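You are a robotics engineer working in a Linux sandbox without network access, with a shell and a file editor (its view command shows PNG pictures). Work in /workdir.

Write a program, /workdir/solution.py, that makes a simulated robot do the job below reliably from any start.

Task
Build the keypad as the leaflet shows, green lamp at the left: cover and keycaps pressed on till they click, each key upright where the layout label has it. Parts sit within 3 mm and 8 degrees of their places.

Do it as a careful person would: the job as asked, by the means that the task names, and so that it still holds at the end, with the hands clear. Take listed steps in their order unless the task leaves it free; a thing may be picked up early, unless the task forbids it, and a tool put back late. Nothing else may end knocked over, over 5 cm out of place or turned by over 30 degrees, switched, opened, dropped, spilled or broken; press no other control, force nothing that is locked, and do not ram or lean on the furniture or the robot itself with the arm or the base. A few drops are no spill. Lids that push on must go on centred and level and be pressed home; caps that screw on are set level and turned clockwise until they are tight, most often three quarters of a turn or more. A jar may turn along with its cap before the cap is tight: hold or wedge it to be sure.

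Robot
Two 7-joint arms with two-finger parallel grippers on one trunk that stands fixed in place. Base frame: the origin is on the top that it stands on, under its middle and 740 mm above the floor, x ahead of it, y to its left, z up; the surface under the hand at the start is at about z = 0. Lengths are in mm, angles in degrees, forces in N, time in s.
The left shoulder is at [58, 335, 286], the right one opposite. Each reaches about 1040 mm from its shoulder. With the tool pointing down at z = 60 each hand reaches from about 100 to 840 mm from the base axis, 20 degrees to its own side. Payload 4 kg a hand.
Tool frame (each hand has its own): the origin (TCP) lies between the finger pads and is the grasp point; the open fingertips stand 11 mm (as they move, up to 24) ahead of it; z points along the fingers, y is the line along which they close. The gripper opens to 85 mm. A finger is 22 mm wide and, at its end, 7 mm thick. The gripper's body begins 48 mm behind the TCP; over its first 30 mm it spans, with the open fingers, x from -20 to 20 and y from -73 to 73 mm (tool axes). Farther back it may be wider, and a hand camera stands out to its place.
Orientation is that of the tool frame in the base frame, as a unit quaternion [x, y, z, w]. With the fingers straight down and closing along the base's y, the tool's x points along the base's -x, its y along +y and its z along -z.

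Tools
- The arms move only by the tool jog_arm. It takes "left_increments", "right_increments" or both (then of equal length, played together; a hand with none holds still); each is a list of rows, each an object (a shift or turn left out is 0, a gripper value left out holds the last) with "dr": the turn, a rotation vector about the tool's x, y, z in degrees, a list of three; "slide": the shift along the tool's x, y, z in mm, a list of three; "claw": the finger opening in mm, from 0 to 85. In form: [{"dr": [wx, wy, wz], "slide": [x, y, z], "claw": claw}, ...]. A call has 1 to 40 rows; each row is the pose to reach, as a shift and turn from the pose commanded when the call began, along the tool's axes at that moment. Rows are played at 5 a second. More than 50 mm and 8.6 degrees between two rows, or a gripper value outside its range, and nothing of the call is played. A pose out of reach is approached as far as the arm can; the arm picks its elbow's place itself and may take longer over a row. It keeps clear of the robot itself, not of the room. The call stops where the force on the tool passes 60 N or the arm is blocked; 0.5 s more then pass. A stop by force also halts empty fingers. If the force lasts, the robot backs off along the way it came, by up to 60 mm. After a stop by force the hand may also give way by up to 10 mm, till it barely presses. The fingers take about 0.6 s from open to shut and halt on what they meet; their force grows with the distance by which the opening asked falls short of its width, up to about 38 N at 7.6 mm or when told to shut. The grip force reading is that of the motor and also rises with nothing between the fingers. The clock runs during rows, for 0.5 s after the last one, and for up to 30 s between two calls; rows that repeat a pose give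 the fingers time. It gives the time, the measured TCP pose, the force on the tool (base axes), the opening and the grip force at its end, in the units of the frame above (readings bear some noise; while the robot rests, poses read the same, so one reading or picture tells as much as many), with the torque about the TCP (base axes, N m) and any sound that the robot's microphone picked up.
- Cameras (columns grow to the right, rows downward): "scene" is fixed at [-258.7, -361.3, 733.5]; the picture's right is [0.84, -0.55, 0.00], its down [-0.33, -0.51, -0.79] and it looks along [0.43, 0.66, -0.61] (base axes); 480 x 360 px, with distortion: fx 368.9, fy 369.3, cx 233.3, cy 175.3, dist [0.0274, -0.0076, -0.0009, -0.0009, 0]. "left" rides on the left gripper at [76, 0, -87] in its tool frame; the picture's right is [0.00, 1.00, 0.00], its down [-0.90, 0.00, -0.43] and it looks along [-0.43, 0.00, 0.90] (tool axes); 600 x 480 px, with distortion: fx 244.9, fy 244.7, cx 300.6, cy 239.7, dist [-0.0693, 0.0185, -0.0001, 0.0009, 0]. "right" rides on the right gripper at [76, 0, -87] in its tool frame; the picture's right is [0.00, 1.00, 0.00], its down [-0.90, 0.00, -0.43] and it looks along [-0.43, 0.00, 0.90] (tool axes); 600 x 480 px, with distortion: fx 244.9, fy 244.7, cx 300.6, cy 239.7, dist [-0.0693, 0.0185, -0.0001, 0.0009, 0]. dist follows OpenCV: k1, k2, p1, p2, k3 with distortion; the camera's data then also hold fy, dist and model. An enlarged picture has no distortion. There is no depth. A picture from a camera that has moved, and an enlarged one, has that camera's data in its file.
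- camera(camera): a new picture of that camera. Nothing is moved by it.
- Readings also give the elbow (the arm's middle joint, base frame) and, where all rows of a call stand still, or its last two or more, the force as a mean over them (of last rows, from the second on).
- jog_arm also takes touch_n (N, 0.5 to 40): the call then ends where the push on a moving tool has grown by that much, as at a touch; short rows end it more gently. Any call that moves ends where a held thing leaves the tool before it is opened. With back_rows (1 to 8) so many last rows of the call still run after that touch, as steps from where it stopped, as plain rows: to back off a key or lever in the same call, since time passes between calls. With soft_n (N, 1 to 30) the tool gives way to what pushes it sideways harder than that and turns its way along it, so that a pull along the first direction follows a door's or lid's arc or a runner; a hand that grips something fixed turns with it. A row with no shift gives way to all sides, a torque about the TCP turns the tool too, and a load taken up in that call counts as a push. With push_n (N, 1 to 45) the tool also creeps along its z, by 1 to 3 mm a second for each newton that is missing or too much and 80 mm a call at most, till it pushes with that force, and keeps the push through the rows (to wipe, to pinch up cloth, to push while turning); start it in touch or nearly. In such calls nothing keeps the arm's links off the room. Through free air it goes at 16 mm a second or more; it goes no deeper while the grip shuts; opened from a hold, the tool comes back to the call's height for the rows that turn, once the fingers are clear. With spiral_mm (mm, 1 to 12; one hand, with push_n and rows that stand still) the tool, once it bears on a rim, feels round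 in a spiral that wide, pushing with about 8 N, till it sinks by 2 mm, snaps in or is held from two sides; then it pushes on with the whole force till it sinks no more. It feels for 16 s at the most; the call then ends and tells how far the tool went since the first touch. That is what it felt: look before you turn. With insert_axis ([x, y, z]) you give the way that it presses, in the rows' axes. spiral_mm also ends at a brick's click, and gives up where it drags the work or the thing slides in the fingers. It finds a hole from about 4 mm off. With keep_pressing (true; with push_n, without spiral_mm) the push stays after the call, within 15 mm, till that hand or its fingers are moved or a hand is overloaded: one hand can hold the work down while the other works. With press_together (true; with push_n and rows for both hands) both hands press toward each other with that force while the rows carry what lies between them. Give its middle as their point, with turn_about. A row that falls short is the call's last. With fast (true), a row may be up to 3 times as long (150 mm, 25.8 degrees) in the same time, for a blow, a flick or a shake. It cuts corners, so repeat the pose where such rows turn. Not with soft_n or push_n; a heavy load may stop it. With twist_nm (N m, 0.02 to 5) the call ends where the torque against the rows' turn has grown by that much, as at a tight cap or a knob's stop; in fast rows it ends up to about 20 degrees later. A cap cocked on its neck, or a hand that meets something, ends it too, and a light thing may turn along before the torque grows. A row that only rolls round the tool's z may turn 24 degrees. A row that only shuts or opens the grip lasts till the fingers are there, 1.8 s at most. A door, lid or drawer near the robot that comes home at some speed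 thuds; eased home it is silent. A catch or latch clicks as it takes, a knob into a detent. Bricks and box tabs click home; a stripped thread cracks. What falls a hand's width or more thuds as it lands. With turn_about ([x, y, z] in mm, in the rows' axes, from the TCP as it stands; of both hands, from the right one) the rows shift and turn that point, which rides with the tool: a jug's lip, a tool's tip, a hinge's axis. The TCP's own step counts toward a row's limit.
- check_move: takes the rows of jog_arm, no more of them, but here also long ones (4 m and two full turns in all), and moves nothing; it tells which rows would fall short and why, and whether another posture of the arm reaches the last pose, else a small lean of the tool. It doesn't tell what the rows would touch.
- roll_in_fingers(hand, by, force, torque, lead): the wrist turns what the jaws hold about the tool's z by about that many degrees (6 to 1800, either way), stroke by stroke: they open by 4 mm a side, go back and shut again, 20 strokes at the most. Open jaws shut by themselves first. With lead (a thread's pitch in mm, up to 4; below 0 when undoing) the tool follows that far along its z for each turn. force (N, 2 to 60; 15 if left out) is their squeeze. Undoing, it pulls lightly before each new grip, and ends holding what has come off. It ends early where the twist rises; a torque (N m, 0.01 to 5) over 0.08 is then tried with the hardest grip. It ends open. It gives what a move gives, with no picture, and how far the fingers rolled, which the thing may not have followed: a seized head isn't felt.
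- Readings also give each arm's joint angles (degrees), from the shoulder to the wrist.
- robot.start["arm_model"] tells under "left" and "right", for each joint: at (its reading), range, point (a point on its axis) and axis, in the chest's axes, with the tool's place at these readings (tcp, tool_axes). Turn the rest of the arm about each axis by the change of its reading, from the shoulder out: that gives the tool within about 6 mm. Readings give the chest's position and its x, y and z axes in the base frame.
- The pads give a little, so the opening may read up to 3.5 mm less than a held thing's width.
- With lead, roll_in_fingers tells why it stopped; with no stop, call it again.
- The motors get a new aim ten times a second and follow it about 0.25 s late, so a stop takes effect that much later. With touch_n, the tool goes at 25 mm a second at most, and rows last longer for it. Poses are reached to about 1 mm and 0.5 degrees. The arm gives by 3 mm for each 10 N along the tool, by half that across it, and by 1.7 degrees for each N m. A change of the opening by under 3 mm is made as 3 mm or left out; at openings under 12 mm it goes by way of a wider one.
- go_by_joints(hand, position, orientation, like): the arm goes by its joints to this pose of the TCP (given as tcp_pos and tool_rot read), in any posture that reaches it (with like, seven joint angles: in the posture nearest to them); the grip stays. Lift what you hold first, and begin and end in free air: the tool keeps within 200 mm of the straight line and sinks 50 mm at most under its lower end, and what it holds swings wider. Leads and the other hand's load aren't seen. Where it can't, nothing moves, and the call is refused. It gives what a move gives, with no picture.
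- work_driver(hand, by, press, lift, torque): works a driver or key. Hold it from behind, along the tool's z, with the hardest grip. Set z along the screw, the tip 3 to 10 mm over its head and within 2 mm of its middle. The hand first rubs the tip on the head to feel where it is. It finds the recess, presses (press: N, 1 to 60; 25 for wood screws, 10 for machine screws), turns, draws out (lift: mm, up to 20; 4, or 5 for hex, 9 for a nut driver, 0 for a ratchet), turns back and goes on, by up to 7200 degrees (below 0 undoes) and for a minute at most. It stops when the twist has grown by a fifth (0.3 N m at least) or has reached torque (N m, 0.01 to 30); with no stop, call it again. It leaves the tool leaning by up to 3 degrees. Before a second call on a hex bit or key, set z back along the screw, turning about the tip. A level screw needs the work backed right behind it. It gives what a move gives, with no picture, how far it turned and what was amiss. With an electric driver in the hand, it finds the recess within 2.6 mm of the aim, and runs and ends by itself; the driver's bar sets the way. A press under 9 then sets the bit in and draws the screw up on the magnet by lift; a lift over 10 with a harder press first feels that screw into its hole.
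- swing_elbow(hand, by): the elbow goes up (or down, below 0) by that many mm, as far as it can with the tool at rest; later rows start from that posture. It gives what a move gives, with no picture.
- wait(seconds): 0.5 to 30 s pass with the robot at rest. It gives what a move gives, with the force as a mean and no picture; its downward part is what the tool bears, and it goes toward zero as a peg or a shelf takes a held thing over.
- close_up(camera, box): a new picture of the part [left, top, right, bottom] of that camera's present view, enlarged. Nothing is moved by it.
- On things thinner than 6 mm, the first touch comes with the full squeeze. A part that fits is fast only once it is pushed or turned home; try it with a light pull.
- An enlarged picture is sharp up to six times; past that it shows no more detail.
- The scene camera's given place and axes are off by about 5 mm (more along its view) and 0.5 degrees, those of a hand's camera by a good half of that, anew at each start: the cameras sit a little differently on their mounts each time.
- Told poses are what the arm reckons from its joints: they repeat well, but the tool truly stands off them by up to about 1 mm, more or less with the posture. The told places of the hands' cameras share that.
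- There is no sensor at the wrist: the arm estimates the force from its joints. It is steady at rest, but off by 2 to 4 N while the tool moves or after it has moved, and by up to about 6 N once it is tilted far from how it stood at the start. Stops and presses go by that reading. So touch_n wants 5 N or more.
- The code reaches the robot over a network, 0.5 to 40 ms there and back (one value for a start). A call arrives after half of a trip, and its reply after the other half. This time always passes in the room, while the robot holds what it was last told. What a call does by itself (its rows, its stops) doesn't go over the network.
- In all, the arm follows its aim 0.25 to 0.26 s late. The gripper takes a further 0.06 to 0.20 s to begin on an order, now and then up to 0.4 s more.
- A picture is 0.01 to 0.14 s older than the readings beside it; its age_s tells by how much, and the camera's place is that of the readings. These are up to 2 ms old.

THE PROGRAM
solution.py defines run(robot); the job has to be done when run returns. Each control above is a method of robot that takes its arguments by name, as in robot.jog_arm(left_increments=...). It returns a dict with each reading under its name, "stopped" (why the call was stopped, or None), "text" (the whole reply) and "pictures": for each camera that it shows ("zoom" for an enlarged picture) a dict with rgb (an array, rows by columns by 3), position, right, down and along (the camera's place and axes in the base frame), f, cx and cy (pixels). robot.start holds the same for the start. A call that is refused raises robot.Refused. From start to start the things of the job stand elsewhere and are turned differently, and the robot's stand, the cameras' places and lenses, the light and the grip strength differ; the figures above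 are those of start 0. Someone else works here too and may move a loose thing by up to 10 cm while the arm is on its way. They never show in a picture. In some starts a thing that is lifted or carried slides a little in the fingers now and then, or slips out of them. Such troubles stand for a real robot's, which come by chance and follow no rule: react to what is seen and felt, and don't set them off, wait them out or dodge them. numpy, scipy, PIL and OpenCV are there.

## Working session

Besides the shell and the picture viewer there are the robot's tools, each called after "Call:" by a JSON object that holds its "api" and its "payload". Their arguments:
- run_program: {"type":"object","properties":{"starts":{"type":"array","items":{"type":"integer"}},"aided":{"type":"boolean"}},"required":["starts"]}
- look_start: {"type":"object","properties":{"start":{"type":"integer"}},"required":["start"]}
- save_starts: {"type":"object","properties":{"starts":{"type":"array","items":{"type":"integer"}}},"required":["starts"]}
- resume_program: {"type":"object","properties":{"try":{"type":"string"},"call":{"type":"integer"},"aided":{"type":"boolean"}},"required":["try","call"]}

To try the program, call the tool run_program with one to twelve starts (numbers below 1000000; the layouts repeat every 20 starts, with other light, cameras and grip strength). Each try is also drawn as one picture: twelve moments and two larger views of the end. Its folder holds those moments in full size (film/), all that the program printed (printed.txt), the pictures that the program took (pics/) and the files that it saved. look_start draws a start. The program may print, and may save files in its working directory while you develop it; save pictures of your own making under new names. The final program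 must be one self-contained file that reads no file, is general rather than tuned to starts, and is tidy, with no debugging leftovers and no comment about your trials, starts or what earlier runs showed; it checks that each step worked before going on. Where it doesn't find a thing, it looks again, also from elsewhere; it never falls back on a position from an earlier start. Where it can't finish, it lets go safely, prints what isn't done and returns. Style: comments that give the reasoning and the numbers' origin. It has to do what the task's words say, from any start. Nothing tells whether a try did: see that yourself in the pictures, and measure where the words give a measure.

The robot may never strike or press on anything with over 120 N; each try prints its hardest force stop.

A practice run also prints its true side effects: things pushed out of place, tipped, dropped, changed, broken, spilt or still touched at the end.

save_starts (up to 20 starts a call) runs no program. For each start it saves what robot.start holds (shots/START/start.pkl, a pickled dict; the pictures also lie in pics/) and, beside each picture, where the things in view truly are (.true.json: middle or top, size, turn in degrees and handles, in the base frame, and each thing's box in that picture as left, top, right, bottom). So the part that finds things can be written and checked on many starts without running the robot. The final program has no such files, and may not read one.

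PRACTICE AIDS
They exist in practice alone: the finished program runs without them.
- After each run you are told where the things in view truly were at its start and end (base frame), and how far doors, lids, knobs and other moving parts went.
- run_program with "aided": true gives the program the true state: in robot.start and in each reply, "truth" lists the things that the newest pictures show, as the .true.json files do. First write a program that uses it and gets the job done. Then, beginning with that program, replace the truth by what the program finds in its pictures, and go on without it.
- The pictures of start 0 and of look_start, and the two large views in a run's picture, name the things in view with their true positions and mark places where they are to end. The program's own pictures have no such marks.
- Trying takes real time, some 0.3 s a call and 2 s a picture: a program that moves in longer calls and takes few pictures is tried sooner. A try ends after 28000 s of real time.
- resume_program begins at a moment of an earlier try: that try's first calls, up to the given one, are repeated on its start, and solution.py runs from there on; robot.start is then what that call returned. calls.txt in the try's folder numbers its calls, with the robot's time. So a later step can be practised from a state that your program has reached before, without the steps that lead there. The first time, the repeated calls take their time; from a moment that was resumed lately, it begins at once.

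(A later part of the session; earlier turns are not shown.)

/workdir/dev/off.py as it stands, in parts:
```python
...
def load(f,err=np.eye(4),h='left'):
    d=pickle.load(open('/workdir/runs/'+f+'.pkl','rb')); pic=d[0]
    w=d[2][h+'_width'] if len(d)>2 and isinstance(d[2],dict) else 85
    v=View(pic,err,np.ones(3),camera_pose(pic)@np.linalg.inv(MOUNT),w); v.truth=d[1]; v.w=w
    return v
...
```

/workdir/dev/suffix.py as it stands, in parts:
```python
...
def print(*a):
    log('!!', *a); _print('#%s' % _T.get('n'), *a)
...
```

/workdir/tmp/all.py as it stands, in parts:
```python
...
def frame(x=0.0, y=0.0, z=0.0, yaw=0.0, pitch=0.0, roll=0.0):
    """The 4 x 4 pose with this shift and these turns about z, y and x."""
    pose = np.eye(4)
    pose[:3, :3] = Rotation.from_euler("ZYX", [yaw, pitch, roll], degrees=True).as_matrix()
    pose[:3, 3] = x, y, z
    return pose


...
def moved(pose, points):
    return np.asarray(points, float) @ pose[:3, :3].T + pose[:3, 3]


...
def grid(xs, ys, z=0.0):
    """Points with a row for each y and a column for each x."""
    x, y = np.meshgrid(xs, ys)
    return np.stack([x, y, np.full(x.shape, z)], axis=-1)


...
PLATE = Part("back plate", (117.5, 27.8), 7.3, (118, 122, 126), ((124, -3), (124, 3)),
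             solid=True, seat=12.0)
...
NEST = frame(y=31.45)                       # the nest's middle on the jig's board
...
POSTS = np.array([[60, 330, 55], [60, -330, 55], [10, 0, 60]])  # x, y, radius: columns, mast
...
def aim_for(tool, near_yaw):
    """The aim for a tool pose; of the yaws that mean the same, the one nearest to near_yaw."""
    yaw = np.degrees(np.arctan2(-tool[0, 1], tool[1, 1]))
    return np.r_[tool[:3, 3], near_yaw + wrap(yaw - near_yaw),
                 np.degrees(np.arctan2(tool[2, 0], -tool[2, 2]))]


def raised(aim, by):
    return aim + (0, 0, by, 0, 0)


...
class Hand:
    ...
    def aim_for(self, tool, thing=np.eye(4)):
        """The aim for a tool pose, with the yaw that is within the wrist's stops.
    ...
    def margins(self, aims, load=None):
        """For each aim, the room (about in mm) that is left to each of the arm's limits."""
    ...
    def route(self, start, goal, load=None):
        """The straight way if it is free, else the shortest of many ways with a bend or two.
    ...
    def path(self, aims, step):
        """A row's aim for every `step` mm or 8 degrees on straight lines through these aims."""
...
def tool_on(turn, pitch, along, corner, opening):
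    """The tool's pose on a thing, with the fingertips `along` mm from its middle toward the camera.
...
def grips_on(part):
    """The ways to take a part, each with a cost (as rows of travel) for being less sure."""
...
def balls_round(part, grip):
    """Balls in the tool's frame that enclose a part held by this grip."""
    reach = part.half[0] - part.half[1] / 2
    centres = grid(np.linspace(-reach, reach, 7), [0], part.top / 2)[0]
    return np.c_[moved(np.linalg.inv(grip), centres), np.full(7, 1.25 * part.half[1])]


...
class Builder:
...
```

```bash
cd /workdir; cat src/40_job.py
```

```text
# ------------------------------------------------------------------ gripping

@dataclass(frozen=True)
class Hold:
    """How a part is taken by its sides."""
    wide: float     # opening to come down over it
    shut: float     # opening asked for
    held: float     # opening that then reads
    loose: float    # opening to let go
    corner: float   # height of the fingertips' lowest corner over its underside
    looks: tuple    # heights of its underside for the looks before it is set down
    low: float      # the same when it is let go


HOLDS = {
    # Rigid parts get the full 38 N, with the fingertips just clear of the table.
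    PLATE: Hold(63, 45, 56, 64, 2.0, (31, 21), 10.5),
    COVER: Hold(63, 45, 56, 64, 2.5, (40, 30), 19.5),
    # 3 mm under its width gives 18 N, which doesn't buckle it. The rack leaves room
    # under the sheets; over the plate the fingertips stop just short of its rim.
    CIRCUIT: Hold(64, 46, 49, 58, -4.0, (40, 29.5), 24.7),
    # The rubber only bears its weight when squeezed to half its width. Its holes are
    # then too narrow for the pins, so it is let go just above them and spreads as it falls.
    DOMES: Hold(64, 24, 25, 62, -4.5, (40, 28.7), 28.7),
    # Held high, and opened by little, the fingers stay clear of the neighbours 9 mm away.
    KEY: Hold(32, 0, 17, 22, 6.5, (41,), 32.0),
}


def tool_on(turn, pitch, along, corner, opening):
    """The tool's pose on a thing, with the fingertips `along` mm from its middle toward the camera.

    The fingertips are 22 mm wide; when pitched, one corner leads.
    """
    axes, tip = tool_axes(turn, pitch), tip_ahead(opening)
    sin, cos = np.sin(np.radians(pitch)), np.cos(np.radians(pitch))
    x, y, _ = -along * frame(yaw=turn)[:3, 0] - axes @ (-11 * sin, 0, tip)
    return tool_at([x, y, corner + tip * cos + 11 * abs(sin), turn, pitch])


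def grips_on(part):
    """The ways to take a part, each with a cost (as rows of travel) for being less sure."""
    hold = HOLDS[part]
    if part is KEY:
        # The more the hand leans toward its camera, the flatter that sees the legend.
        pitches = {10: 0, -12: 0, 20: 5, -22: 10, 30: 14, -32: 25}
        return [(cost, tool_on(turn, pitch, 0, hold.corner, hold.held))
                for turn in (0, 90, 180, 270) for pitch, cost in pitches.items()]
    # 42 mm from the middle is between the rack's bars, and from there the camera
    # sees both ends of the part if the hand leans back by about 20 degrees.
    pitches = {-20: 0, -12: 6, -28: 12, -4: 14, 8: 22, 18: 28, -34: 30}
    return [(cost, tool_on(turn, pitch, 42, hold.corner, hold.held))
            for turn in (0, 180) for pitch, cost in pitches.items()]


def fingertip_on(turn, pitch):
    """The pose of the shut fingers with their leading corner on a point, or just beside it.

    2.5 mm toward the corner's own side keeps the rest of the tip off the next key.
    """
    sin, cos = np.sin(np.radians(pitch)), np.cos(np.radians(pitch))
    return tool_on(turn, pitch, np.sign(pitch) * (11 * (1 - abs(sin)) * cos - 2.5), 0, 0)


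def balls_round(part, grip):
    """Balls in the tool's frame that enclose a part held by this grip."""
    reach = part.half[0] - part.half[1] / 2
    centres = grid(np.linspace(-reach, reach, 7), [0], part.top / 2)[0]
    return np.c_[moved(np.linalg.inv(grip), centres), np.full(7, 1.25 * part.half[1])]


# ------------------------------------------------------------------- the job

TRIES = 10


class Builder:
    def __init__(self, robot):
        self.link = Link(robot)
        self.hands = [Hand(self.link, side) for side in ("left", "right")]
        self.hand = self.hands[0]   # the one at work; the other is parked
        self.jig = None             # roughly; each hand has its own finer pose for it
        self.keypad = NEST          # the keypad's middle on the jig
        self.legends = None
        self.overviews = []         # wide pictures, the newest first
        self.places = {}            # where each long part was last seen or put
        self.keys = {}              # the same for each slot's key
        self.tray = None
        self.put_back = None        # the aim at which the thing in the hand was picked up
        self.failed = []            # grips that came to nothing on the present part

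    # --- looking

    def take(self, hand):
        """Makes this the hand at work."""
        if hand is not self.hand:
            self.hand.park()
            self.hand = hand
            self.keys = {}
        if hand.jig is None and self.jig is not None:
            self.calibrate()

    def look(self, points, distance, unlike=(), zoom=True):
        """A picture of these points from above, by the hand at work if it can; else None."""
        for hand in sorted(self.hands, key=lambda hand: hand is not self.hand):
            if hand.vantage(points, distance, unlike) is not None:
                self.take(hand)
                hand.travel(hand.vantage(points, distance, unlike), claw=85)
                return hand.picture(points if zoom else None)
        return None

    def overview(self, x, y):
        view = self.look(grid([x - 110, x + 110], [y - 250, y + 250]).reshape(-1, 3), 400, zoom=False)
        if view is not None:
            self.overviews.insert(0, view)
        return view

    def find_jig(self):
        """Looks along the table, at the distance where the arms work best."""
        for x, y in itertools.product((280, 430, 150), (330, -30, 680, -380)):
            view = self.overview(x, y)
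            for pose in search(view, JIG, 0, (x, y), 400) if view else ():
                self.jig = pose
                for hand in self.hands:     # the leaflet's foot is 155 mm or more behind the nest
                    hand.leaflet = (pose @ NEST)[0, 3] + 155
                return
        raise Stuck("the jig was not found")

    def calibrate(self):
        """Calibrates the camera of the hand at work on the jig, and reads the label."""
        hand, aims, views, sightings = self.hand, [], [], []

        def view_of(points, distance, lean):
            aim = hand.vantage(points, distance, aims, lean)
            if aim is None:
                return None
            aims.append(aim)
            hand.travel(aim, claw=85)
            return hand.picture(points)

        while len(views) < 3:
            view = view_of(moved(self.jig, JIG.box(12)), 230, 10) if len(aims) < 6 else None
            if view is None:
                raise Setback(f"the {hand.side} camera gets no good view of the jig")
            pose = measure(view, JIG, self.jig, (10, 10, 6, 3, 1, 1), 10)
            for pose in [pose] if pose is not None else search(view, JIG, 0, self.jig[:3, 3], 30):
                views.append(view)
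                sightings.append(pose)
                self.jig = frame(*pose[:2, 3], 0, numbers(pose)[3])
                break
        # Close, leaning views of its two ends tell the camera's turn from the jig's.
        for end in (-1, 1):
            view = view_of(moved(self.jig, grid([70 * end, 155 * end], [-85, 85], JIG.top)).reshape(-1, 3), 130, -16)
            views += [view] if view else []
        hand.mount_error, jig = calibrate(views, sightings)
        # The blank head of the label shows what this camera makes of white.
        blank = moved(jig, grid(np.linspace(-20, 100, 25), [-14, -17], JIG.top))
        for view in views:
            view.pose = view.told @ hand.mount_error
        white = np.median([view.colours(blank) for view in views[:3]], axis=(0, 1, 2))
        hand.gain = hand.gain * PAPER / white
        if self.legends is None:
            aims.clear()
            self.legends = Legends(view_of(moved(jig, LABEL[:, :3]), 150, 10) or views[0], jig)
        hand.jig = self.jig = jig

    def leads(self, part):
        """Poses at which a long part may lie: the last known, then those in old and new overviews."""
        if part in self.places:
            yield self.places[part]
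        middle = self.places.get(part, self.jig)[:2, 3]
        spots = [middle] + sorted(
            (np.array([x, self.jig[1, 3] + y]) for x in (100, 340) for y in (-250, 0, 250, 480)),
            key=lambda spot: np.linalg.norm(spot - middle))
        old = [] if part in self.places else list(self.overviews)
        for view in itertools.chain(old, (self.overview(*spot) for spot in spots)):
            for level in self.levels(part) if view else ():
                for pose in search(view, part, level, self.jig[:3, 3] + (0, 100, 0), 520):
                    x, y, *_ = numbers(between(self.jig, pose))
                    # The label looks like the plate, and another kit lies beyond the tray.
                    if x < 380 and not (part is PLATE and abs(x) < 20 and abs(y + 41) < 12):
                        yield pose

    def levels(self, part):
        """Heights to try: as laid out; once handled, also on the table, the jig and the rack."""
        if part not in self.places:
            return [part.store]
        return sorted((0, 14, 26), key=lambda level: abs(level - self.places[part][2, 3]))

    def find(self, part):
        """A long part's pose, and the picture from close above that shows it."""
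        for lead in self.leads(part):
            view = self.look(moved(lead, part.box(22)), 170)
            if view is None:
                continue
            for pose in itertools.chain([confirm(view, part, lead)],
                                        search(view, part, lead[2, 3], lead[:3, 3], 110)):
                if pose is not None and view.shows(moved(pose, part.outline[:, :3])).mean() > 0.9:
                    self.places[part] = pose
                    return pose, view
        raise Stuck(f"the {part.name} was not found")

    # --- handling

    def plan(self, part, grips, *poses):
        """Of these grips the best one with which a hand can bring a part through these poses."""
        choices = []
        for hand, (cost, grip) in itertools.product(self.hands, grips):
            aims = np.array([hand.aim_for(pose @ grip) for pose in poses])
            room = min(hand.margins(raised(aims, up)).min() for up in (0, 40))
            if room > 0:
                cost += (0.3 * hand.effort(np.vstack([hand.aim, aims[:-1]]), aims).sum()
                         + 0.5 * max(30 - room, 0) + 40 * (hand is not self.hand)
                         + 20 * sum(np.allclose(grip, other) for other in self.failed))
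                choices.append((cost, hand, grip, aims))
        for _, hand, grip, aims in sorted(choices, key=lambda choice: choice[0]):
            aims[:, 2] = FREE_HEIGHT
            if hand.route(aims[0], aims[-1], balls_round(part, grip)) is not None:
                return hand, grip
        raise Setback(f"no hand can reach the {part.name} and its place")

    def seize(self, part, grip, pose):
        """Comes down over a part from just above, grips it and lifts it.

        Gives the grip as it came about.
        """
        hand, hold = self.hand, HOLDS[part]
        aim = hand.aim_for(pose @ grip)
        if not hand.go(raised(aim, 16), aim, step=3, touch_n=9):
            if hand.aim[2] > aim[2] + 2:
                raise Setback(f"the fingers met something over the {part.name}")
            hand.lift(1.0)
        hand.claw(hold.shut)
        self.put_back, hand.load = (part, hand.aim), balls_round(part, grip)
        # Closing, the fingers draw the part to their middle and square to them.
        slip = between(hand.tool @ np.linalg.inv(grip), pose)[:3, 3]
        slip -= grip[:3, 1] * (slip @ grip[:3, 1])
        hand.lift(12, step=4)
        self.check_grip(part)
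        return between(frame(*slip), grip)

    def check_grip(self, part):
        # The dome sheet's squeeze is under 7 N; the others hold the fingers apart.
        gap = self.hand.reading("width") - HOLDS[part].held
        if abs(gap) > 2.5 or self.hand.reading("grasp_force") < 2.5:
            raise Setback(f"the {part.name} is not in the fingers")

    def let_go(self, part):
        self.hand.claw(HOLDS[part].loose)
        self.put_back, self.hand.load = None, np.zeros((0, 4))

    def recover(self):
        """Empties the hand safely: what it still holds goes back to where it was taken."""
        hand = self.hand
        if self.put_back:
            part, aim = self.put_back
            try:
                self.check_grip(part)
                hand.travel(raised(aim, 12))
                hand.feel_down(12)
            except Setback:
                pass
            self.let_go(part)
        hand.lift(max(FREE_HEIGHT - hand.aim[2], 1))

    def persist(self, what, step):
        """Repeats a step till it finds its work done."""
        self.failed = []
        self.link.sounds.clear()
        for _ in range(TRIES):
            try:
                if step():
                    return
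            except Setback as setback:
                print(f"{what}: {setback}; trying again")
                self.recover()
        raise Stuck(f"{what} did not work in {TRIES} tries")

    def press(self, top, grip):
        """Presses on a point with the shut fingertips till something snaps home and stays there.

        The arm gives 1 mm for 3 N, so the depth past the touch sets the force:
        7 mm for about 20 N, then more, up to the 45 N that a push fit may need.
        """
        hand = self.hand
        aim = hand.aim_for(top @ grip)
        for depth in (7, 10, 13):
            hand.go(raised(aim, 12), claw=0)
            hand.go(raised(aim, 2), step=6)
            hand.lift(-2 - depth, step=1.5)
            while not self.link.latched and hand.reading("force")[2] < 44 and depth < 20:
                hand.lift(-3, step=1.5)
                depth += 3
            hand.lift(depth + 12, step=3)
            if self.link.latched:
                return True
        return False

    def fingertip_over(self, top, pitches):
        """Brings the shut fingertips 20 mm over a pose on the jig; gives their pose on it."""
        hand, grip = self.plan(KEY, [(abs(pitch), fingertip_on(turn, pitch))
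                                     for turn in (0, 90, 180, 270) for pitch in pitches], self.jig @ top)
        self.take(hand)
        hand.travel(raised(hand.aim_for(hand.jig @ top @ grip), 20), claw=0)
        return grip

    # --- the four layers

    def offset(self, part):
        """Looks at a long part: its pose, and frame()'s numbers for how it lies off its place."""
        pose, view = self.find(part)
        seat = sight_jig(view, self.hand.jig) @ self.keypad @ frame(z=part.seat)
        return pose, numbers(between(seat, pose))

    def lay(self, part):
        """One look at a long part: True if it is in its place, else it is brought there."""
        pose, off = self.offset(part)
        # Hung up on a pin or a guide, a part is 3 mm high on average, or tilted.
        if (abs(off) < (2.2, 2.2, 2.0, 1.5, 0.8, 3.5)).all():
            # The cover's skirt has to go round the dome sheet, which has 1 mm of play on the
            # pins. Set down on its edge, the cover snaps home but pops up again.
            share = {CIRCUIT: 0, DOMES: 0.65}.get(part, 1)
            self.keypad = self.keypad @ frame(share * off[0], share * off[1], 0, share * off[3])
            return True
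        if part in SHEETS and (abs(off[:4]) < (12, 12, 10, 5)).all():
            self.coax(part, off)
            return False
        hand, grip = self.plan(part, grips_on(part), pose, self.jig @ self.keypad @ frame(z=part.seat))
        self.take(hand)
        self.failed.append(grip)
        hand.travel(raised(hand.aim_for(pose @ grip), 24), claw=HOLDS[part].wide)
        view = hand.picture(moved(pose, part.box(15)))
        pose = measure(view, part, pose, (4, 4, 2, 2, 1, 1), 5)
        if pose is None:
            raise Setback(f"the {part.name} is no longer where it was")
        self.set_down(part, self.seize(part, grip, pose))
        return False

    def set_down(self, part, grip):
        """Carries a long part to its place, and lowers it from look to look."""
        hand, hold = self.hand, HOLDS[part]
        width = hold.held / 49 if part is DOMES else 1.0
        jig = hand.jig
        hand.travel(hand.aim_for(jig @ self.keypad @ frame(z=hold.looks[0]) @ grip))
        for height in hold.looks:
            place = self.keypad @ frame(z=height)
            for _ in range(3):
                was = hand.aim_for(jig @ place @ grip, np.linalg.inv(grip))
                if abs(was - hand.aim).max() > 2:
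                    hand.go(was)
                self.check_grip(part)
                view = hand.picture(moved(jig @ place, part.box(30)))
                pose = measure(view, part, view.tool @ np.linalg.inv(grip), (4, 2, 3, 2, 3, 2),
                               8 if part in SHEETS else 6, width)
                if pose is None:
                    raise Setback(f"the {part.name} is not seen in the fingers")
                view.blinds.append((pose, *part.box(2)[[0, -1]]))
                jig, grip = sight_jig(view, jig), between(pose, view.tool)
                aim = hand.aim_for(jig @ place @ grip, np.linalg.inv(grip))
                if abs(aim - was).max() < 2:
                    break
        hand.settle(aim)
        if hold.low < height:
            hand.feel_down(height - hold.low + hand.aim[2] - aim[2])
        self.let_go(part)
        self.places[part] = jig @ self.keypad @ frame(z=part.seat)
        hand.lift(15, step=5)

    def coax(self, sheet, off):
        """Slides a sheet that hangs on its pins toward its place with a fingertip, till it falls in.

        Lying on the plate it is too thin to be picked up again. If it is turned, the
        finger goes on the end that is further off, between four domes.
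        """
        lying = self.keypad @ frame(*off[:2], sheet.seat + off[2], off[3])
        x = 0 if abs(off[3]) < 0.4 else 3 * KEY_PITCH * np.sign(off[1] * off[3])
        top = lying @ frame(x, 0, sheet.top)
        grip = self.fingertip_over(top, [0])
        hand = self.hand
        way = hand.jig[:3, :3] @ ((moved(self.keypad, (x, 0, 0)) - top[:3, 3]) * (1, 1, 0))
        hand.settle(raised(hand.aim_for(hand.jig @ top @ grip), 8))
        hand.feel_down(12)
        way += 2.5 * unit(way)      # the finger's play between the domes, and the arm's give
        slides = np.outer([0, *np.linspace(0, 1, 12)], way @ hand.tool[:3, :3])
        hand.jog([{"slide": slide.tolist()} for slide in slides], push_n=4)
        hand.lift(20, step=5)

    def close_cover(self):
        top = self.keypad @ frame(z=COVER.seat + COVER.top + 1)
        grip = self.fingertip_over(top, (-10, 10, -20, 20, -30, 30))
        if not self.press(self.hand.jig @ top, grip):
            raise Setback("the cover did not click and stay")
        return True

    # --- the keys

    def find_tray(self):
        """The middle of the largest patch of the tray's blue beside the jig."""
        points = moved(self.jig, grid(np.arange(-480, 480, 6.0), np.arange(-300, 300, 6.0), KEY.store))
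        x, y, _ = self.jig[:3, 3]
        for view in itertools.chain(list(self.overviews),
                                    (self.overview(x, y + side) for side in (-300, 300))):
            if view:
                blue = likeness(view.colours(points), TRAY_BLUE) * view.shows(points)
                share = cv2.blur(blue, (41, 41))
                middle = points[np.unravel_index(cv2.GaussianBlur(share, (0, 0), 3).argmax(), share.shape)]
                corners = middle + grid([-120, 120], [-120, 120])
                if share.max() > 0.2 and view.shows(corners).all():
                    return middle
        return self.jig[:3, 3]

    def floor_round(self, spot):
        """A grid of points at the height at which a loose key would stand on each."""
        ticks = np.arange(-170, 170, 0.7)
        floor = grid(spot[0] + ticks, spot[1] + ticks, KEY.store)
        for pose, part, level in ((self.jig, JIG, JIG.top), (self.jig @ self.keypad, COVER, KEY.seat + 1)):
            floor[(abs(moved(np.linalg.inv(pose), floor)[..., :2]) < part.half).all(axis=-1), 2] = level
        return floor

    def find_key(self, slot):
        """Looks for a slot's key, from two sides because of gloss, and notes all keys that it sees."""
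        if self.tray is None:
            self.tray = self.find_tray()
        last = self.keys.pop(slot)[:3, 3] if slot in self.keys else self.tray
        spots = [last, self.tray, self.jig[:3, 3]] + [
            last + 190 * frame(yaw=turn)[:3, 0] for turn in range(0, 360, 60)]
        for spot in spots:
            aims = []
            for _ in range(2):
                view = self.look(grid([-115, 115], [-115, 115], 19).reshape(-1, 3) + (*spot[:2], 0), 250, aims)
                if view is None:
                    break
                aims.append(self.hand.aim)
                self.note_keys(view, spot)
                if slot in self.keys:
                    return
        raise Stuck("a keycap was not found standing upright")

    def note_keys(self, view, spot):
        found = self.legends.scan(view, self.floor_round(spot))
        if not found:
            return
        scores = np.array([agreement - doubt for agreement, doubt, _ in found])
        for index, slot in zip(*linear_sum_assignment(scores, maximize=True)):
            if scores[index, slot] > max(0.7, scores[index].max() - 0.02):
                self.keys[slot] = found[index][2][slot]

    def read_key(self, view, slot, guess, radius, swing, known=True):
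        """The pose of a slot's key near a guess, or None.

        A legend agrees by 0.7 or more even under gloss, other things by 0.5 at the
        most. Gloss can hide colour and bar, so they don't count for a `known` key.
        """
        agreement, doubt, poses = self.legends.match(view, guess, radius, swing)
        scores = agreement - (0 if known else doubt)
        return poses[slot] if scores[slot] > max(0.58, scores.max() - 0.03) else None

    def bring_key(self, slot, grip):
        """Takes a slot's key and leaves it resting on its stem."""
        hand, hold = self.hand, HOLDS[KEY]
        hand.travel(raised(hand.aim_for(self.keys[slot] @ grip), 20), claw=hold.wide)
        view = hand.picture(moved(self.keys[slot], KEY.box(14)))
        pose = self.read_key(view, slot, self.keys[slot], 8, 18, known=False)
        if pose is None:
            self.find_key(slot)
            raise Setback("the keycap is not seen where it was")
        grip = self.seize(KEY, grip, pose)

        seat = hand.jig @ self.keypad @ stem_of(slot)
        hover = seat @ frame(z=hold.looks[0] - KEY.seat)
        hand.travel(hand.aim_for(hover @ grip))
        self.check_grip(KEY)
        view = hand.picture(moved(hover, KEY.box(14)))
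        pose = self.read_key(view, slot, view.tool @ np.linalg.inv(grip), 6, 12)
        if pose is None:
            raise Setback("the keycap is not seen in the fingers")
        low = raised(hand.aim_for(hover @ between(pose, view.tool)), hold.low - hold.looks[0])
        hand.settle(raised(low, 7))
        # The socket takes the stem from 2 mm off. Further off, the key bears on
        # the stem's top 4 mm too early, and has to feel its way on.
        if hand.feel_down(hand.aim[2] - low[2]) and hand.aim[2] > low[2] + 1.5:
            hand.feel_round()
            if hand.aim[2] > low[2] + 3:
                raise Setback("the keycap does not go onto its stem")
        self.let_go(KEY)
        self.keys[slot] = seat @ frame(z=1)
        hand.lift(18, step=6)

    def mount(self, slot):
        """Brings a slot's key if it is not on its stem yet, looks at it there and presses it home."""
        if slot not in self.keys:
            self.find_key(slot)
        place = self.keypad @ stem_of(slot)
        hand, grip = self.plan(KEY, grips_on(KEY), self.keys[slot], self.jig @ place)
        if hand is not self.hand:
            self.take(hand)
            return False
        self.failed.append(grip)
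        seat = hand.jig @ place
        if (abs(numbers(between(seat, self.keys[slot]))[:4]) > (4, 4, 4, 10)).any():
            self.bring_key(slot, grip)
        else:
            hand.travel(raised(hand.aim_for(seat @ grip), 20), claw=HOLDS[KEY].loose)
        pose = self.read_key(hand.picture(moved(seat, KEY.box(14))), slot, seat @ frame(z=1), 6, 12)
        if pose is None or np.linalg.norm(between(seat, pose)[:2, 3]) > 4:
            self.find_key(slot)
            raise Setback("the keycap is not seen on its stem")
        _, _, _, turn, pitch = aim_for(grip, 0)
        if not self.press(seat @ frame(z=KEY.top + 1), fingertip_on(90 * round(turn / 90), pitch)):
            raise Setback("the keycap did not click and stay")
        return True

    def check_keys(self):
        """The slots whose key is not seen upright in its place."""
        wrong, aims = list(range(len(SLOTS))), []
        while wrong and len(aims) < 3:
            view = self.look(moved(self.jig @ self.keypad @ frame(z=KEY.seat), COVER.box(10)), 150, aims)
            aims.append(self.hand.aim)
            keypad = sight_jig(view, self.hand.jig) @ self.keypad
            wrong = [slot for slot in wrong
                     if self.read_key(view, slot, keypad @ stem_of(slot), 3, 6, known=False) is None]
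        return wrong

    def steps(self):
        """The leaflet's steps: a name and a function for persist() each."""
        yield "calibrating on the jig", lambda: self.calibrate() is None
        for part in (PLATE, CIRCUIT, DOMES, COVER):
            yield f"laying the {part.name}", lambda part=part: self.lay(part)
        yield "pressing the cover on", self.close_cover
        # Snapping home draws the cover up to 1.5 mm aside, and the stems with it.
        yield "checking the cover", lambda: self.lay(COVER)
        for slot, (row, column) in enumerate(SLOTS):
            yield f"key {column + 1} of the {('far', 'near')[row]} row", lambda slot=slot: self.mount(slot)


def run(robot):
    builder = Builder(robot)
    step = "finding the jig"
    try:
        builder.hands[1].park()
        builder.find_jig()
        for step, work in builder.steps():
            builder.persist(step, work)
        wrong = builder.check_keys()
        print(f"Not seen in their places: keys {wrong}" if wrong else "The keypad is built.")
    except (Stuck, Setback) as reason:
        print(f"Stopped: {reason}. Not done: {step}, and all that follows it.")
    try:
        builder.recover()
        builder.hand.park()
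    except Setback as reason:
        print(f"The hand is not parked: {reason}")
```

```bash
cd /workdir; cat tmp/e2.py; cat dev/build.sh; cat dev/suffix.py; cat dev/off.py; cat dev/l.sh; ls runs
```

```text
import sys,re,json; sys.path.insert(0,'/workdir/dev')
from off import *
class R:
    Refused=Exception
    def __init__(s,d): s.start=d
    def camera(s,camera): return {'pictures':s.start['pictures']}
for s in range(20):
    d=pickle.load(open('/workdir/shots/%d/start.pkl'%s,'rb')); b=Builder(R(d))
    T={}
    for f in glob.glob('/workdir/shots/%d/pics/*.true.json'%s):
        j=json.load(open(f)); j=j if isinstance(j,list) else j.get('things',j)
        for t in j: T.setdefault(t['name'],{})[tuple(t['centre'])]=t
    dome=list(T['rubber dome sheet'].values())[0]['centre'] if 'rubber dome sheet' in T else None
    ys=[634,534,484,584,584,285,684,234,834,834,634,634,584,384,534,584,85,684,684,534]
    nest=frame(275 if s in (0,7,8,9,14) else 325,ys[s]-296,0,-90); b.jig=nest@np.linalg.inv(NEST)
    for h in b.hands: h.leaflet=nest[0,3]+155
    def can(pts,dist,lean=10): return ''.join(h.side[0] if h.vantage(pts,dist,lean=lean) is not None else '-' for h in b.hands)
    out=['ov '+' '.join(can(grid([x-110,x+110],[y-250,y+250]).reshape(-1,3),400) for x,y in ((280,330),(280,-30),(280,680),(100,nest[1,3]+250))),'jig '+can(moved(b.jig,JIG.box(12)),230)]
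    for name,part in (('keypad back plate',PLATE),('keypad circuit sheet',CIRCUIT),('rubber dome sheet',DOMES),('keypad cover',COVER)):
        for t in T.get(name,{}).values():
            p=frame(*t['centre'][:2],part.store,t['yaw'])
            try: h,g=b.plan(part,grips_on(part),p,nest@frame(z=part.seat)); pl='%s%d'%(h.side[0],round(aim_for(g,0)[4]))
            except Setback: pl='NONE'
            out.append('%s %s %s'%(part.name[:3],can(moved(p,part.box(22)),170),pl))
    ks=list(T.get('keycap',{}).values()); pls=[]
    for t in ks:
        try: h,g=b.plan(KEY,grips_on(KEY),frame(*t['centre'][:2],4,t['yaw']),nest@stem_of(np.random.randint(16))); pls.append('%s%d'%(h.side[0],round(aim_for(g,0)[4])))
        except Setback: pls.append('NONE')
    c=np.mean([t['centre'] for t in ks],axis=0) if ks else np.zeros(3)
    print(s,' | '.join(out),'tray',can(grid([-115,115],[-115,115],19).reshape(-1,3)+(*c[:2],0),250),dict(zip(*[x.tolist() for x in np.unique(pls,return_counts=True)])),'margin0',[h.margins(h.aim).min().round() for h in b.hands])
#!/bin/bash
# build.sh [final | extra files]
cd /workdir
if [ "$1" = final ]; then cat src/*.py > solution.py; else cat src/*.py dev/suffix.py "$@" > solution.py; fi
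python3 -m py_compile solution.py && wc -l solution.py; rm -rf __pycache__


# ---- development only
import pickle as _pk, traceback as _tb, time as _time
np.set_printoptions(suppress=True, precision=2, linewidth=200)
_LOG = []
_T = {}
def log(*a):
    _LOG.append(' '.join(str(x) for x in a))
class _Rec:
    def __init__(s, robot):
        s._r = robot; s.start = robot.start; s.Refused = robot.Refused; s.calls = []
    def __getattr__(s, name):
        def f(**kw):
            r = getattr(s._r, name)(**kw)
            c = dict(r)
            if c.get('pictures'):
                c['pictures'] = {k: {**p, 'rgb': cv2.imencode('.png', p['rgb'])[1]} for k, p in c['pictures'].items()}
            s.calls.append((name, kw, c))
            n = len(s.calls); _T['n'] = n
            if r.get('truth'): _T['truth'] = r['truth']
            if 'time' in r:
                h = 'right' if ('right_increments' in kw or kw.get('hand') == 'right') else 'left'
                extra = [l for l in r['text'].split('\n') if not l.startswith(('left_', 'right_', 'chest', 'time', 'left joints', 'right joints'))]
                rows = kw.get(h + '_increments', [])
                T = np.eye(4); T[:3, :3] = Rotation.from_quat(r[h + '_tool_rot']).as_matrix(); T[:3, 3] = r[h + '_tcp_pos']
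                log(f'   #{n} t={r["time"]:.1f} {h[0]} {name if name != "jog_arm" else len(rows)}', aim_for(T, -180), 'F', r[h + '_force'], 'w', r[h + '_width'], r[h + '_grasp_force'],
                    'j', [round(j) for j in r[h + '_joint angles']], ' | '.join(e[:110] if 'changed by' in e else e[:400] for e in extra))
            else:
                log(f'   #{n} {name}', kw.get('box', ''))
            return r
        return f
def _truth(name, near=None):
    out = [t for t in _T.get('truth', []) if name in t['name']]
    if near is not None: out = sorted(out, key=lambda t: np.linalg.norm(np.array(t['centre'][:2]) - near[:2]))[:1]
    return [(t['centre'], t['yaw'], t['tilt'], t['foot_top_z']) for t in out]
_measure = measure
def measure(view, part, guess, spread, reach, width=1.0):
    p = _measure(view, part, guess, spread, reach, width)
    if reach != 8 or p is not None:
        log('  measure', part.name, reach, None if p is None else numbers(p), '' if p is None else ('vs guess', numbers(between(guess, p))), _truth(part.name.split()[0]) if part is not JIG else '')
    return p
_sight = sight_jig
def sight_jig(view, jig):
    p = _sight(view, jig); log('  sight_jig', numbers(between(jig, p))[:4]); return p
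_cal = calibrate
def calibrate(views, s):
    e, j = _cal(views, s); log('  calibrate', numbers(e), numbers(j @ NEST)); return e, j
_read = Builder.read_key
def _rk(self, view, slot, guess, radius, swing, known=True):
    sc, db, ps = self.legends.match(view, guess, radius, swing)
    if not known: sc = sc - db
    log('  read', slot, '%.2f other %.2f' % (sc[slot], np.delete(sc, slot).max()), numbers(ps[slot]), 'vs guess', numbers(between(guess, ps[slot]))[[0, 1, 3]], _truth('keycap', guess[:3, 3]))
    return _read(self, view, slot, guess, radius, swing, known)
Builder.read_key = _rk
_note = Builder.note_keys
def _nk(self, *a):
    _note(self, *a); log('  keys', {int(k): numbers(v)[:4].round().astype(int).tolist() for k, v in sorted(self.keys.items())}, 'gain', self.hand.gain)
Builder.note_keys = _nk
_persist = Builder.persist
def _ps(self, what, step):
    log('==', what); _persist(self, what, step)
Builder.persist = _ps
_print = print
def print(*a):
    log('!!', *a); _print('#%s' % _T.get('n'), *a)
_run = run
def run(robot):
    rec = _Rec(robot); t0 = _time.time()
    try:
        (globals().get('probe') or _run)(rec)
    except Exception:
        print(_tb.format_exc())
    finally:
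        _print('calls', len(rec.calls), 'real s', round(_time.time() - t0))
        open('log.txt', 'w').write('\n'.join(_LOG) + '\n')
        if True:
            _pk.dump((robot.start, rec.calls), open('calls.pkl', 'wb'))
"""offline helpers"""
import sys,pickle,time,numpy as np,cv2,glob,types
np.set_printoptions(suppress=True,precision=2,linewidth=220)
S=types.ModuleType('S'); sys.modules['S']=S
exec(compile(''.join(open(f).read() for f in sorted(glob.glob('/workdir/src/*.py'))),'/workdir/tmp/all.py','exec'),S.__dict__)
open('/workdir/tmp/all.py','w').write(''.join(open(f).read() for f in sorted(glob.glob('/workdir/src/*.py'))))
from S import *
def tool_of(r,h):
    T=np.eye(4); T[:3,:3]=Rotation.from_quat(r[h+'_tool_rot']).as_matrix(); T[:3,3]=r[h+'_tcp_pos']; return T
MOUNT=np.eye(4); MOUNT[:3,:3]=np.c_[[0,1.,0],[-.9026,0,-.4305],[-.4305,0,.9026]]; MOUNT[:3,3]=[76,0,-87]
def load(f,err=np.eye(4),h='left'):
    d=pickle.load(open('/workdir/runs/'+f+'.pkl','rb')); pic=d[0]
    w=d[2][h+'_width'] if len(d)>2 and isinstance(d[2],dict) else 85
    v=View(pic,err,np.ones(3),camera_pose(pic)@np.linalg.inv(MOUNT),w); v.truth=d[1]; v.w=w
    return v
def draw(v,items,k=1):
    im=cv2.resize(np.clip(v.rgb,0,255).astype(np.uint8),None,fx=k,fy=k,interpolation=cv2.INTER_CUBIC)
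    for pose,pts in items:
        if pose is None: continue
        P=moved(pose,pts[:,:3]); sh=v.shows(P)
        for p,s in zip(v.pixels(P),sh):
            if np.abs(p).max()<5000: cv2.circle(im,(int((p[0]+.5)*k),int((p[1]+.5)*k)),1,(255,0,255) if s else (255,255,0),-1)
    return im
def sheet(ims,cols,out='/workdir/tmp/v.png'):
    h=max(i.shape[0] for i in ims); w=max(i.shape[1] for i in ims)
    W=np.zeros((h*((len(ims)+cols-1)//cols),w*cols,3),np.uint8)
    for n,i in enumerate(ims): W[n//cols*h:n//cols*h+i.shape[0],n%cols*w:n%cols*w+i.shape[1]]=i
    cv2.imwrite(out,W[:,:,::-1])

def calls(run):
    run=sorted(glob.glob('/workdir/runs/%s*'%run))[0]
    st,cs=pickle.load(open(run+'/calls.pkl','rb'))
    return st,cs
def cal_of(run):
    run=sorted(glob.glob('/workdir/runs/%s*'%run))[0]
    import re
    out=[]
    for l in open(run+'/log.txt'):
        if l.startswith('  calibrate'):
            a=[[float(x) for x in g.split()] for g in re.findall(r'\[([^\]]*)\]',l)]
            out.append((frame(*a[0]),frame(*a[1])@np.linalg.inv(NEST)))
    return out
def view_of(cs,n,err=np.eye(4),gain=np.ones(3)):
    name,kw,r=cs[n-1]; h=kw['camera']
    pic=dict(list(r['pictures'].values())[0]); pic['rgb']=cv2.imdecode(pic['rgb'],1)
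    m=n-1
    while 'left_tcp_pos' not in cs[m][2]: m-=1
    v=View(pic,err,gain,tool_of(cs[m][2],h),cs[m][2][h+'_width']); v.truth=r.get('truth'); return v
def pic_view(run,name,err=np.eye(4),w=70.4):
    import json
    run=sorted(glob.glob('/workdir/runs/%s*'%run))[0]
    pic=json.load(open(run+'/pics/'+name+'.json')); pic['rgb']=cv2.imread(run+'/pics/'+name+'.png')[:,:,::-1]
    return View(pic,err,np.ones(3),camera_pose(pic)@np.linalg.inv(MOUNT),w)
def why(view,part,guess,spread,reach,width=1.0):
    placing=lambda x,_: guess@frame(*x[:6])@np.diag([1,width+x[6],1,1])
    outline,rim=part.outline,0.
    if part in SHEETS:
        outline=np.vstack([outline]+[hole(x,y,part.top,HOLE_RADIUS) for x,y in HOLES]); rim=3.2*width
    x,points,on=fit([view],[(outline,part.top,rim)],placing,[*spread,0.1*(width<1)],reach)
    sides=[on[points[:,3+a]*s>.99] for a in (0,1) for s in (1,-1)]
    p=placing(x,view)
    print(x,[(len(s),int(s.sum())) for s in sides],face_colour(view,part,p),'like %.2f'%likeness(face_colour(view,part,p),part.colour),'marks %.2f'%mark_contrast(view,part,p))
    im=np.clip(view.rgb,0,255).astype(np.uint8).copy()
    for q,o in zip(view.pixels(moved(p,points[:,:3])),on): cv2.circle(im,(int(q[0]+.5),int(q[1]+.5)),1,(0,255,0) if o else (255,0,0),-1)
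    return im
#!/bin/bash
# l.sh run from to : log lines between two call numbers
f=$(ls -d /workdir/runs/$1 | head -1)/log.txt
awk -v a=$2 -v b=$3 '{ if (match($0,/^   #[0-9]+/)) n=substr($0,5,RLENGTH-4)+0; if (n>=a && n<=b) print }' $f | sed -e 's/stopped in row \([0-9]*\) ([a-z]* hand): the force on the tool changed.*/TOUCH \1/' -e 's/  */ /g' | cut -c1-${4:-330}
002_start0
003_start0
004_start0
005_start0
006_start0
007_start0
008_start0
009_start0
010_start0
011_start0
012_start0
013_start0
014_start0
015_start0
016_start0
017_start0
018_start0
019_start0
020_start0
021_start0
022_start0
023_start0
024_start0
025_start0
026_start0
027_start0
028_start1
028_start10
028_start11
028_start12
028_start2
028_start3
028_start4
028_start5
028_start6
028_start7
028_start8
028_start9
029_start11
030_start11
031_start9
032_start11
033_start11
034_start11
035_start11
036_start11
```

```bash
cd /workdir; cat > tmp/e3.py <<'E'
import sys,re,json; sys.path.insert(0,'/workdir/dev')
from off import *
class R:
    Refused=Exception
    def __init__(s,d): s.start=d
    def camera(s,camera): return {'pictures':s.start['pictures']}
ys=[634,534,484,584,584,285,684,234,834,834,634,634,584,384,534,584,85,684,684,534]
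for s in range(20):
    d=pickle.load(open('/workdir/shots/%d/start.pkl'%s,'rb')); b=Builder(R(d))
    T={}
    for f in glob.glob('/workdir/shots/%d/pics/*.true.json'%s):
        j=json.load(open(f)); j=j if isinstance(j,list) else j.get('things',j)
        for t in j: T.setdefault(t['name'],{})[tuple(t['centre'])]=t
    nest=frame(275 if s in (0,7,8,9,14) else 325,ys[s]-296,0,-90); b.jig=nest@np.linalg.inv(NEST)
    for h in b.hands: h.leaflet=nest[0,3]+155
    print(s,'nest',nest[:2,3],{k[7:11]:[(t['centre'][:2],t['yaw']) for t in v.values()][0] for k,v in T.items() if k.startswith(('keypad b','keypad c','rubber'))})
    if s in(14,7,5):
        t=list(T['keypad back plate'].values())[0]
        p=frame(*t['centre'][:2],0,t['yaw'])
        for h in b.hands:
            for c,g in grips_on(PLATE):
                aims=np.array([h.aim_for(q@g) for q in (p,nest@frame(z=12))])
                m=np.minimum(h.margins(aims),h.margins(raised(aims,40)))
                if m.min()>-30:
                    aims[:,2]=90
                    print('  ',h.side,aim_for(g,0)[3:],m.min(axis=1).round(),m.argmin(axis=1), aims[:,3].round(), h.route(aims[0],aims[1],balls_round(PLATE,g)) is not None)
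E
python3 tmp/e3.py
```

```text
0 nest [275. 338.] {'back': ([38.0, 636.0], 105.0), 'circ': ([382.0, 630.0], -91.0), 'dome': ([300.0, 634.0], -89.0), 'cove': ([384.0, 339.0], -89.0)}
1 nest [325. 238.] {'back': ([131.0, 572.0], -147.0), 'circ': ([432.0, 530.0], -91.0), 'dome': ([350.0, 534.0], -89.0), 'cove': ([422.0, 268.0], -93.0)}
2 nest [325. 188.] {'circ': ([432.0, 480.0], -91.0), 'dome': ([350.0, 484.0], -89.0), 'cove': ([431.0, 154.0], -97.0)}
3 nest [325. 288.] {'back': ([173.0, 596.0], -65.0), 'circ': ([437.0, 583.0], -94.0), 'dome': ([350.0, 584.0], -89.0), 'cove': ([438.0, 273.0], -93.0)}
4 nest [325. 288.] {'back': ([138.0, 585.0], 153.0), 'circ': ([442.0, 585.0], -93.0), 'dome': ([350.0, 584.0], -89.0), 'cove': ([439.0, 361.0], -83.0)}
5 nest [325. -11.] {'back': ([139.0, 93.0], -86.0), 'circ': ([430.0, 280.0], -89.0), 'dome': ([350.0, 285.0], -89.0), 'cove': ([429.0, -9.0], -92.0)}
   left [0. 8.] [-29.  22.] [3 3] [-86. -90.] True
   left [-180.  -20.] [  5. 110.] [8 5] [-266. -270.] True
   left [-180.  -12.] [  7. 112.] [8 9] [-266. -270.] True
   left [-180.  -28.] [ 4. 90.] [8 2] [-266. -270.] True
   left [-180.   -4.] [ 10. 111.] [8 9] [-266. -270.] True
   left [-180.    8.] [ -5. 111.] [3 9] [-266. -270.] True
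   left [-180.  -34.] [ 3. 66.] [8 2] [-266. -270.] True
   right [  0. -20.] [ -7. 112.] [6 9] [-86. -90.] True
   right [  0. -12.] [  4. 112.] [5 9] [-86. -90.] True
   right [ 0. -4.] [  9. 111.] [5 9] [-86. -90.] True
   right [0. 8.] [ 20. 111.] [5 9] [-86. -90.] True
   right [ 0. 18.] [ 14. 107.] [8 4] [-86. -90.] True
   right [-180.  -20.] [ 4. 61.] [3 0] [-266. -270.] True
   right [-180.  -12.] [-1. 63.] [3 3] [-266. -270.] True
   right [-180.  -28.] [-6. 40.] [0 0] [-266. -270.] True
   right [-180.   -4.] [-6. 52.] [3 3] [-266. -270.] True
   right [-180.    8.] [-16.  24.] [3 3] [-266. -270.] True
   right [-180.   18.] [-21.  10.] [3 3] [-266. -270.] True
6 nest [325. 388.] {'back': ([148.0, 652.0], 175.0), 'circ': ([432.0, 680.0], -91.0), 'dome': ([350.0, 684.0], -89.0), 'cove': ([425.0, 340.0], -93.0)}
7 nest [275. -62.] {'back': ([56.0, 166.0], -164.0), 'circ': ([382.0, 230.0], -91.0), 'dome': ([300.0, 234.0], -89.0), 'cove': ([391.0, -66.0], -90.0)}
   left [  0. -34.] [-22.  20.] [0 0] [-164.  -90.] True
   left [-180.  -20.] [ 1. 78.] [0 5] [-344. -270.] False
   left [-180.  -12.] [-29.  86.] [0 5] [-344. -270.] False
   left [-180.  -28.] [16. 71.] [8 5] [-344. -270.] False
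   left [-180.  -34.] [15. 48.] [8 2] [-344. -270.] False
   right [  0. -20.] [ 31. 105.] [6 5] [-164.  -90.] True
   right [  0. -12.] [ 21. 112.] [5 9] [-164.  -90.] True
   right [  0. -28.] [33. 95.] [6 5] [-164.  -90.] True
   right [ 0. -4.] [ -3. 108.] [5 4] [-164.  -90.] True
   right [  0. -34.] [34. 89.] [6 5] [-164.  -90.] True
   right [-180.  -28.] [ -7. -26.] [5 0] [  16. -270.] False
   right [-180.   18.] [-8.  1.] [5 3] [  16. -270.] True
8 nest [275. 538.] {'back': ([11.0, 683.0], 68.0), 'circ': ([382.0, 830.0], -91.0), 'dome': ([300.0, 834.0], -89.0), 'cove': ([386.0, 538.0], -86.0)}
9 nest [275. 538.] {'back': ([39.0, 657.0], 96.0), 'circ': ([379.0, 835.0], -90.0), 'dome': ([300.0, 834.0], -89.0), 'cove': ([387.0, 543.0], -81.0)}
10 nest [325. 338.] {'back': ([92.0, 601.0], 72.0), 'circ': ([432.0, 631.0], -89.0), 'dome': ([350.0, 634.0], -89.0), 'cove': ([426.0, 338.0], -90.0)}
11 nest [325. 338.] {'circ': ([432.0, 630.0], -91.0), 'dome': ([350.0, 634.0], -89.0), 'cove': ([442.0, 340.0], -96.0)}
12 nest [325. 288.] {'back': ([144.0, 544.0], 153.0), 'circ': ([432.0, 580.0], -91.0), 'dome': ([350.0, 584.0], -89.0), 'cove': ([432.0, 371.0], -87.0)}
13 nest [325.  88.] {'circ': ([432.0, 380.0], -91.0), 'dome': ([350.0, 384.0], -89.0), 'cove': ([435.0, 73.0], -93.0)}
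14 nest [275. 238.] {'back': ([116.0, 573.0], -133.0), 'circ': ([382.0, 530.0], -91.0), 'dome': ([300.0, 534.0], -89.0), 'cove': ([386.0, 321.0], -109.0)}
   left [  0. -20.] [123. -28.] [4 0] [-133.  -90.] True
   left [  0. -28.] [148. -17.] [4 0] [-133.  -90.] True
   left [0. 8.] [ -4. -14.] [0 0] [-133.  -90.] True
   left [  0. -34.] [136.  -4.] [2 0] [-133.  -90.] True
   left [-180.    8.] [-17. -15.] [3 0] [  47. -270.] False
15 nest [325. 288.] {'back': ([89.0, 547.0], 20.0), 'circ': ([432.0, 580.0], -91.0), 'dome': ([350.0, 584.0], -89.0), 'cove': ([432.0, 374.0], -72.0)}
16 nest [ 325. -211.] {'circ': ([432.0, 80.0], -91.0), 'dome': ([350.0, 85.0], -89.0), 'cove': ([439.0, -219.0], -87.0)}
17 nest [325. 388.] {'back': ([123.0, 646.0], -101.0), 'circ': ([432.0, 680.0], -91.0), 'dome': ([350.0, 684.0], -89.0), 'cove': ([441.0, 368.0], -89.0)}
18 nest [325. 388.] {'back': ([70.0, 626.0], -116.0), 'circ': ([432.0, 680.0], -91.0), 'dome': ([350.0, 684.0], -89.0), 'cove': ([431.0, 390.0], -88.0)}
19 nest [325. 238.] {'back': ([236.0, 504.0], -55.0), 'circ': ([432.0, 530.0], -91.0), 'dome': ([350.0, 534.0], -89.0), 'cove': ([442.0, 264.0], 96.0)}
```

View /workdir/shots/14/pics/000_scene.png

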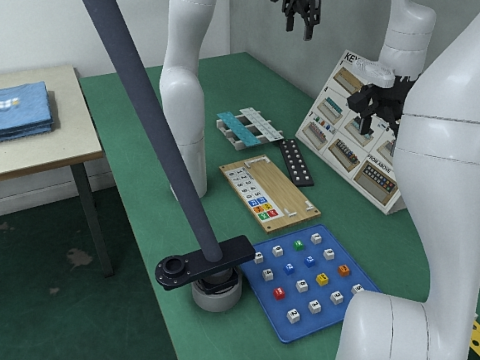

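```bash
cd /workdir; cat > tmp/e4.py <<'E'
import sys,re,json; sys.path.insert(0,'/workdir/dev')
from off import *
class R:
    Refused=Exception
    def __init__(s,d): s.start=d
    def camera(s,camera): return {'pictures':s.start['pictures']}
ys=[634,534,484,584,584,285,684,234,834,834,634,634,584,384,534,584,85,684,684,534]
P={0:(38,636),1:(131,572),3:(173,596),4:(138,585),5:(139,93),6:(148,652),7:(56,166),8:(11,683),9:(39,657),10:(92,601),12:(144,544),14:(116,573),15:(89,547),17:(123,646),18:(70,626),19:(236,504)}
d=pickle.load(open('/workdir/shots/0/start.pkl','rb')); b=Builder(R(d))
rng=np.random.default_rng(0)
def best(p,nest,alongs,pitches):
    out=-999
    for h in b.hands:
        for al in alongs:
            for turn in (0,180):
                for pi in pitches:
                    g=tool_on(turn,pi,al,2,56)
                    aims=np.array([h.aim_for(q@g) for q in (p,nest@frame(z=12))])
                    out=max(out,min(h.margins(aims).min(),h.margins(raised(aims,40)).min()))
    return out
res=[]
for s in P:
    nest=frame(275 if s in (0,7,8,9,14) else 325,ys[s]-296,0,-90)
    for h in b.hands: h.leaflet=nest[0,3]+155
    r=[]
    while len(r)<25:
        p=frame(*(np.array(P[s])+rng.uniform(-60,60,2)),0,rng.uniform(-180,180))
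        pts=moved(p,grid(np.linspace(-125,125,21),[-28,28])).reshape(-1,3)
        if min((np.hypot(pts[:,0]-x,pts[:,1]-y)-rr).min() for x,y,rr in POSTS)<10: continue
        if (abs(moved(np.linalg.inv(nest@np.linalg.inv(NEST)),pts)[:,:2])<(150,82)).all(axis=1).any(): continue
        pit=(-20,-12,-28,-4,8,18,-34)
        r.append([best(p,nest,[42],pit),best(p,nest,[42,0,-42],pit+(28,)),best(p,nest,[42,0,-42,70,-70],pit+(28,))])
    r=np.array(r); res.append(r); print(s,(r<0).sum(0),(r<-10).sum(0),r.min(0).round())
E
time python3 tmp/e4.py
```

```text
0 [0 0 0] [0 0 0] [48. 48. 68.]
1 [0 0 0] [0 0 0] [40. 40. 53.]
3 [0 0 0] [0 0 0] [65. 65. 80.]
4 [0 0 0] [0 0 0] [65. 65. 81.]
5 [2 1 1] [0 0 0] [-9. -4. -2.]
6 [0 0 0] [0 0 0] [56. 56. 72.]
7 [4 3 3] [3 1 1] [-22. -21. -21.]
8 [0 0 0] [0 0 0] [21. 35. 45.]
9 [0 0 0] [0 0 0] [21. 35. 41.]
10 [0 0 0] [0 0 0] [85. 85. 85.]
12 [0 0 0] [0 0 0] [61. 61. 81.]
14 [11 11  0] [0 0 0] [-4. -4. 11.]
15 [0 0 0] [0 0 0] [23. 23. 46.]
17 [0 0 0] [0 0 0] [56. 56. 66.]
18 [0 0 0] [0 0 0] [56. 56. 72.]
19 [0 0 0] [0 0 0] [29. 29. 29.]
real	1m4.251s
user	1m4.391s
sys	0m0.044s
```

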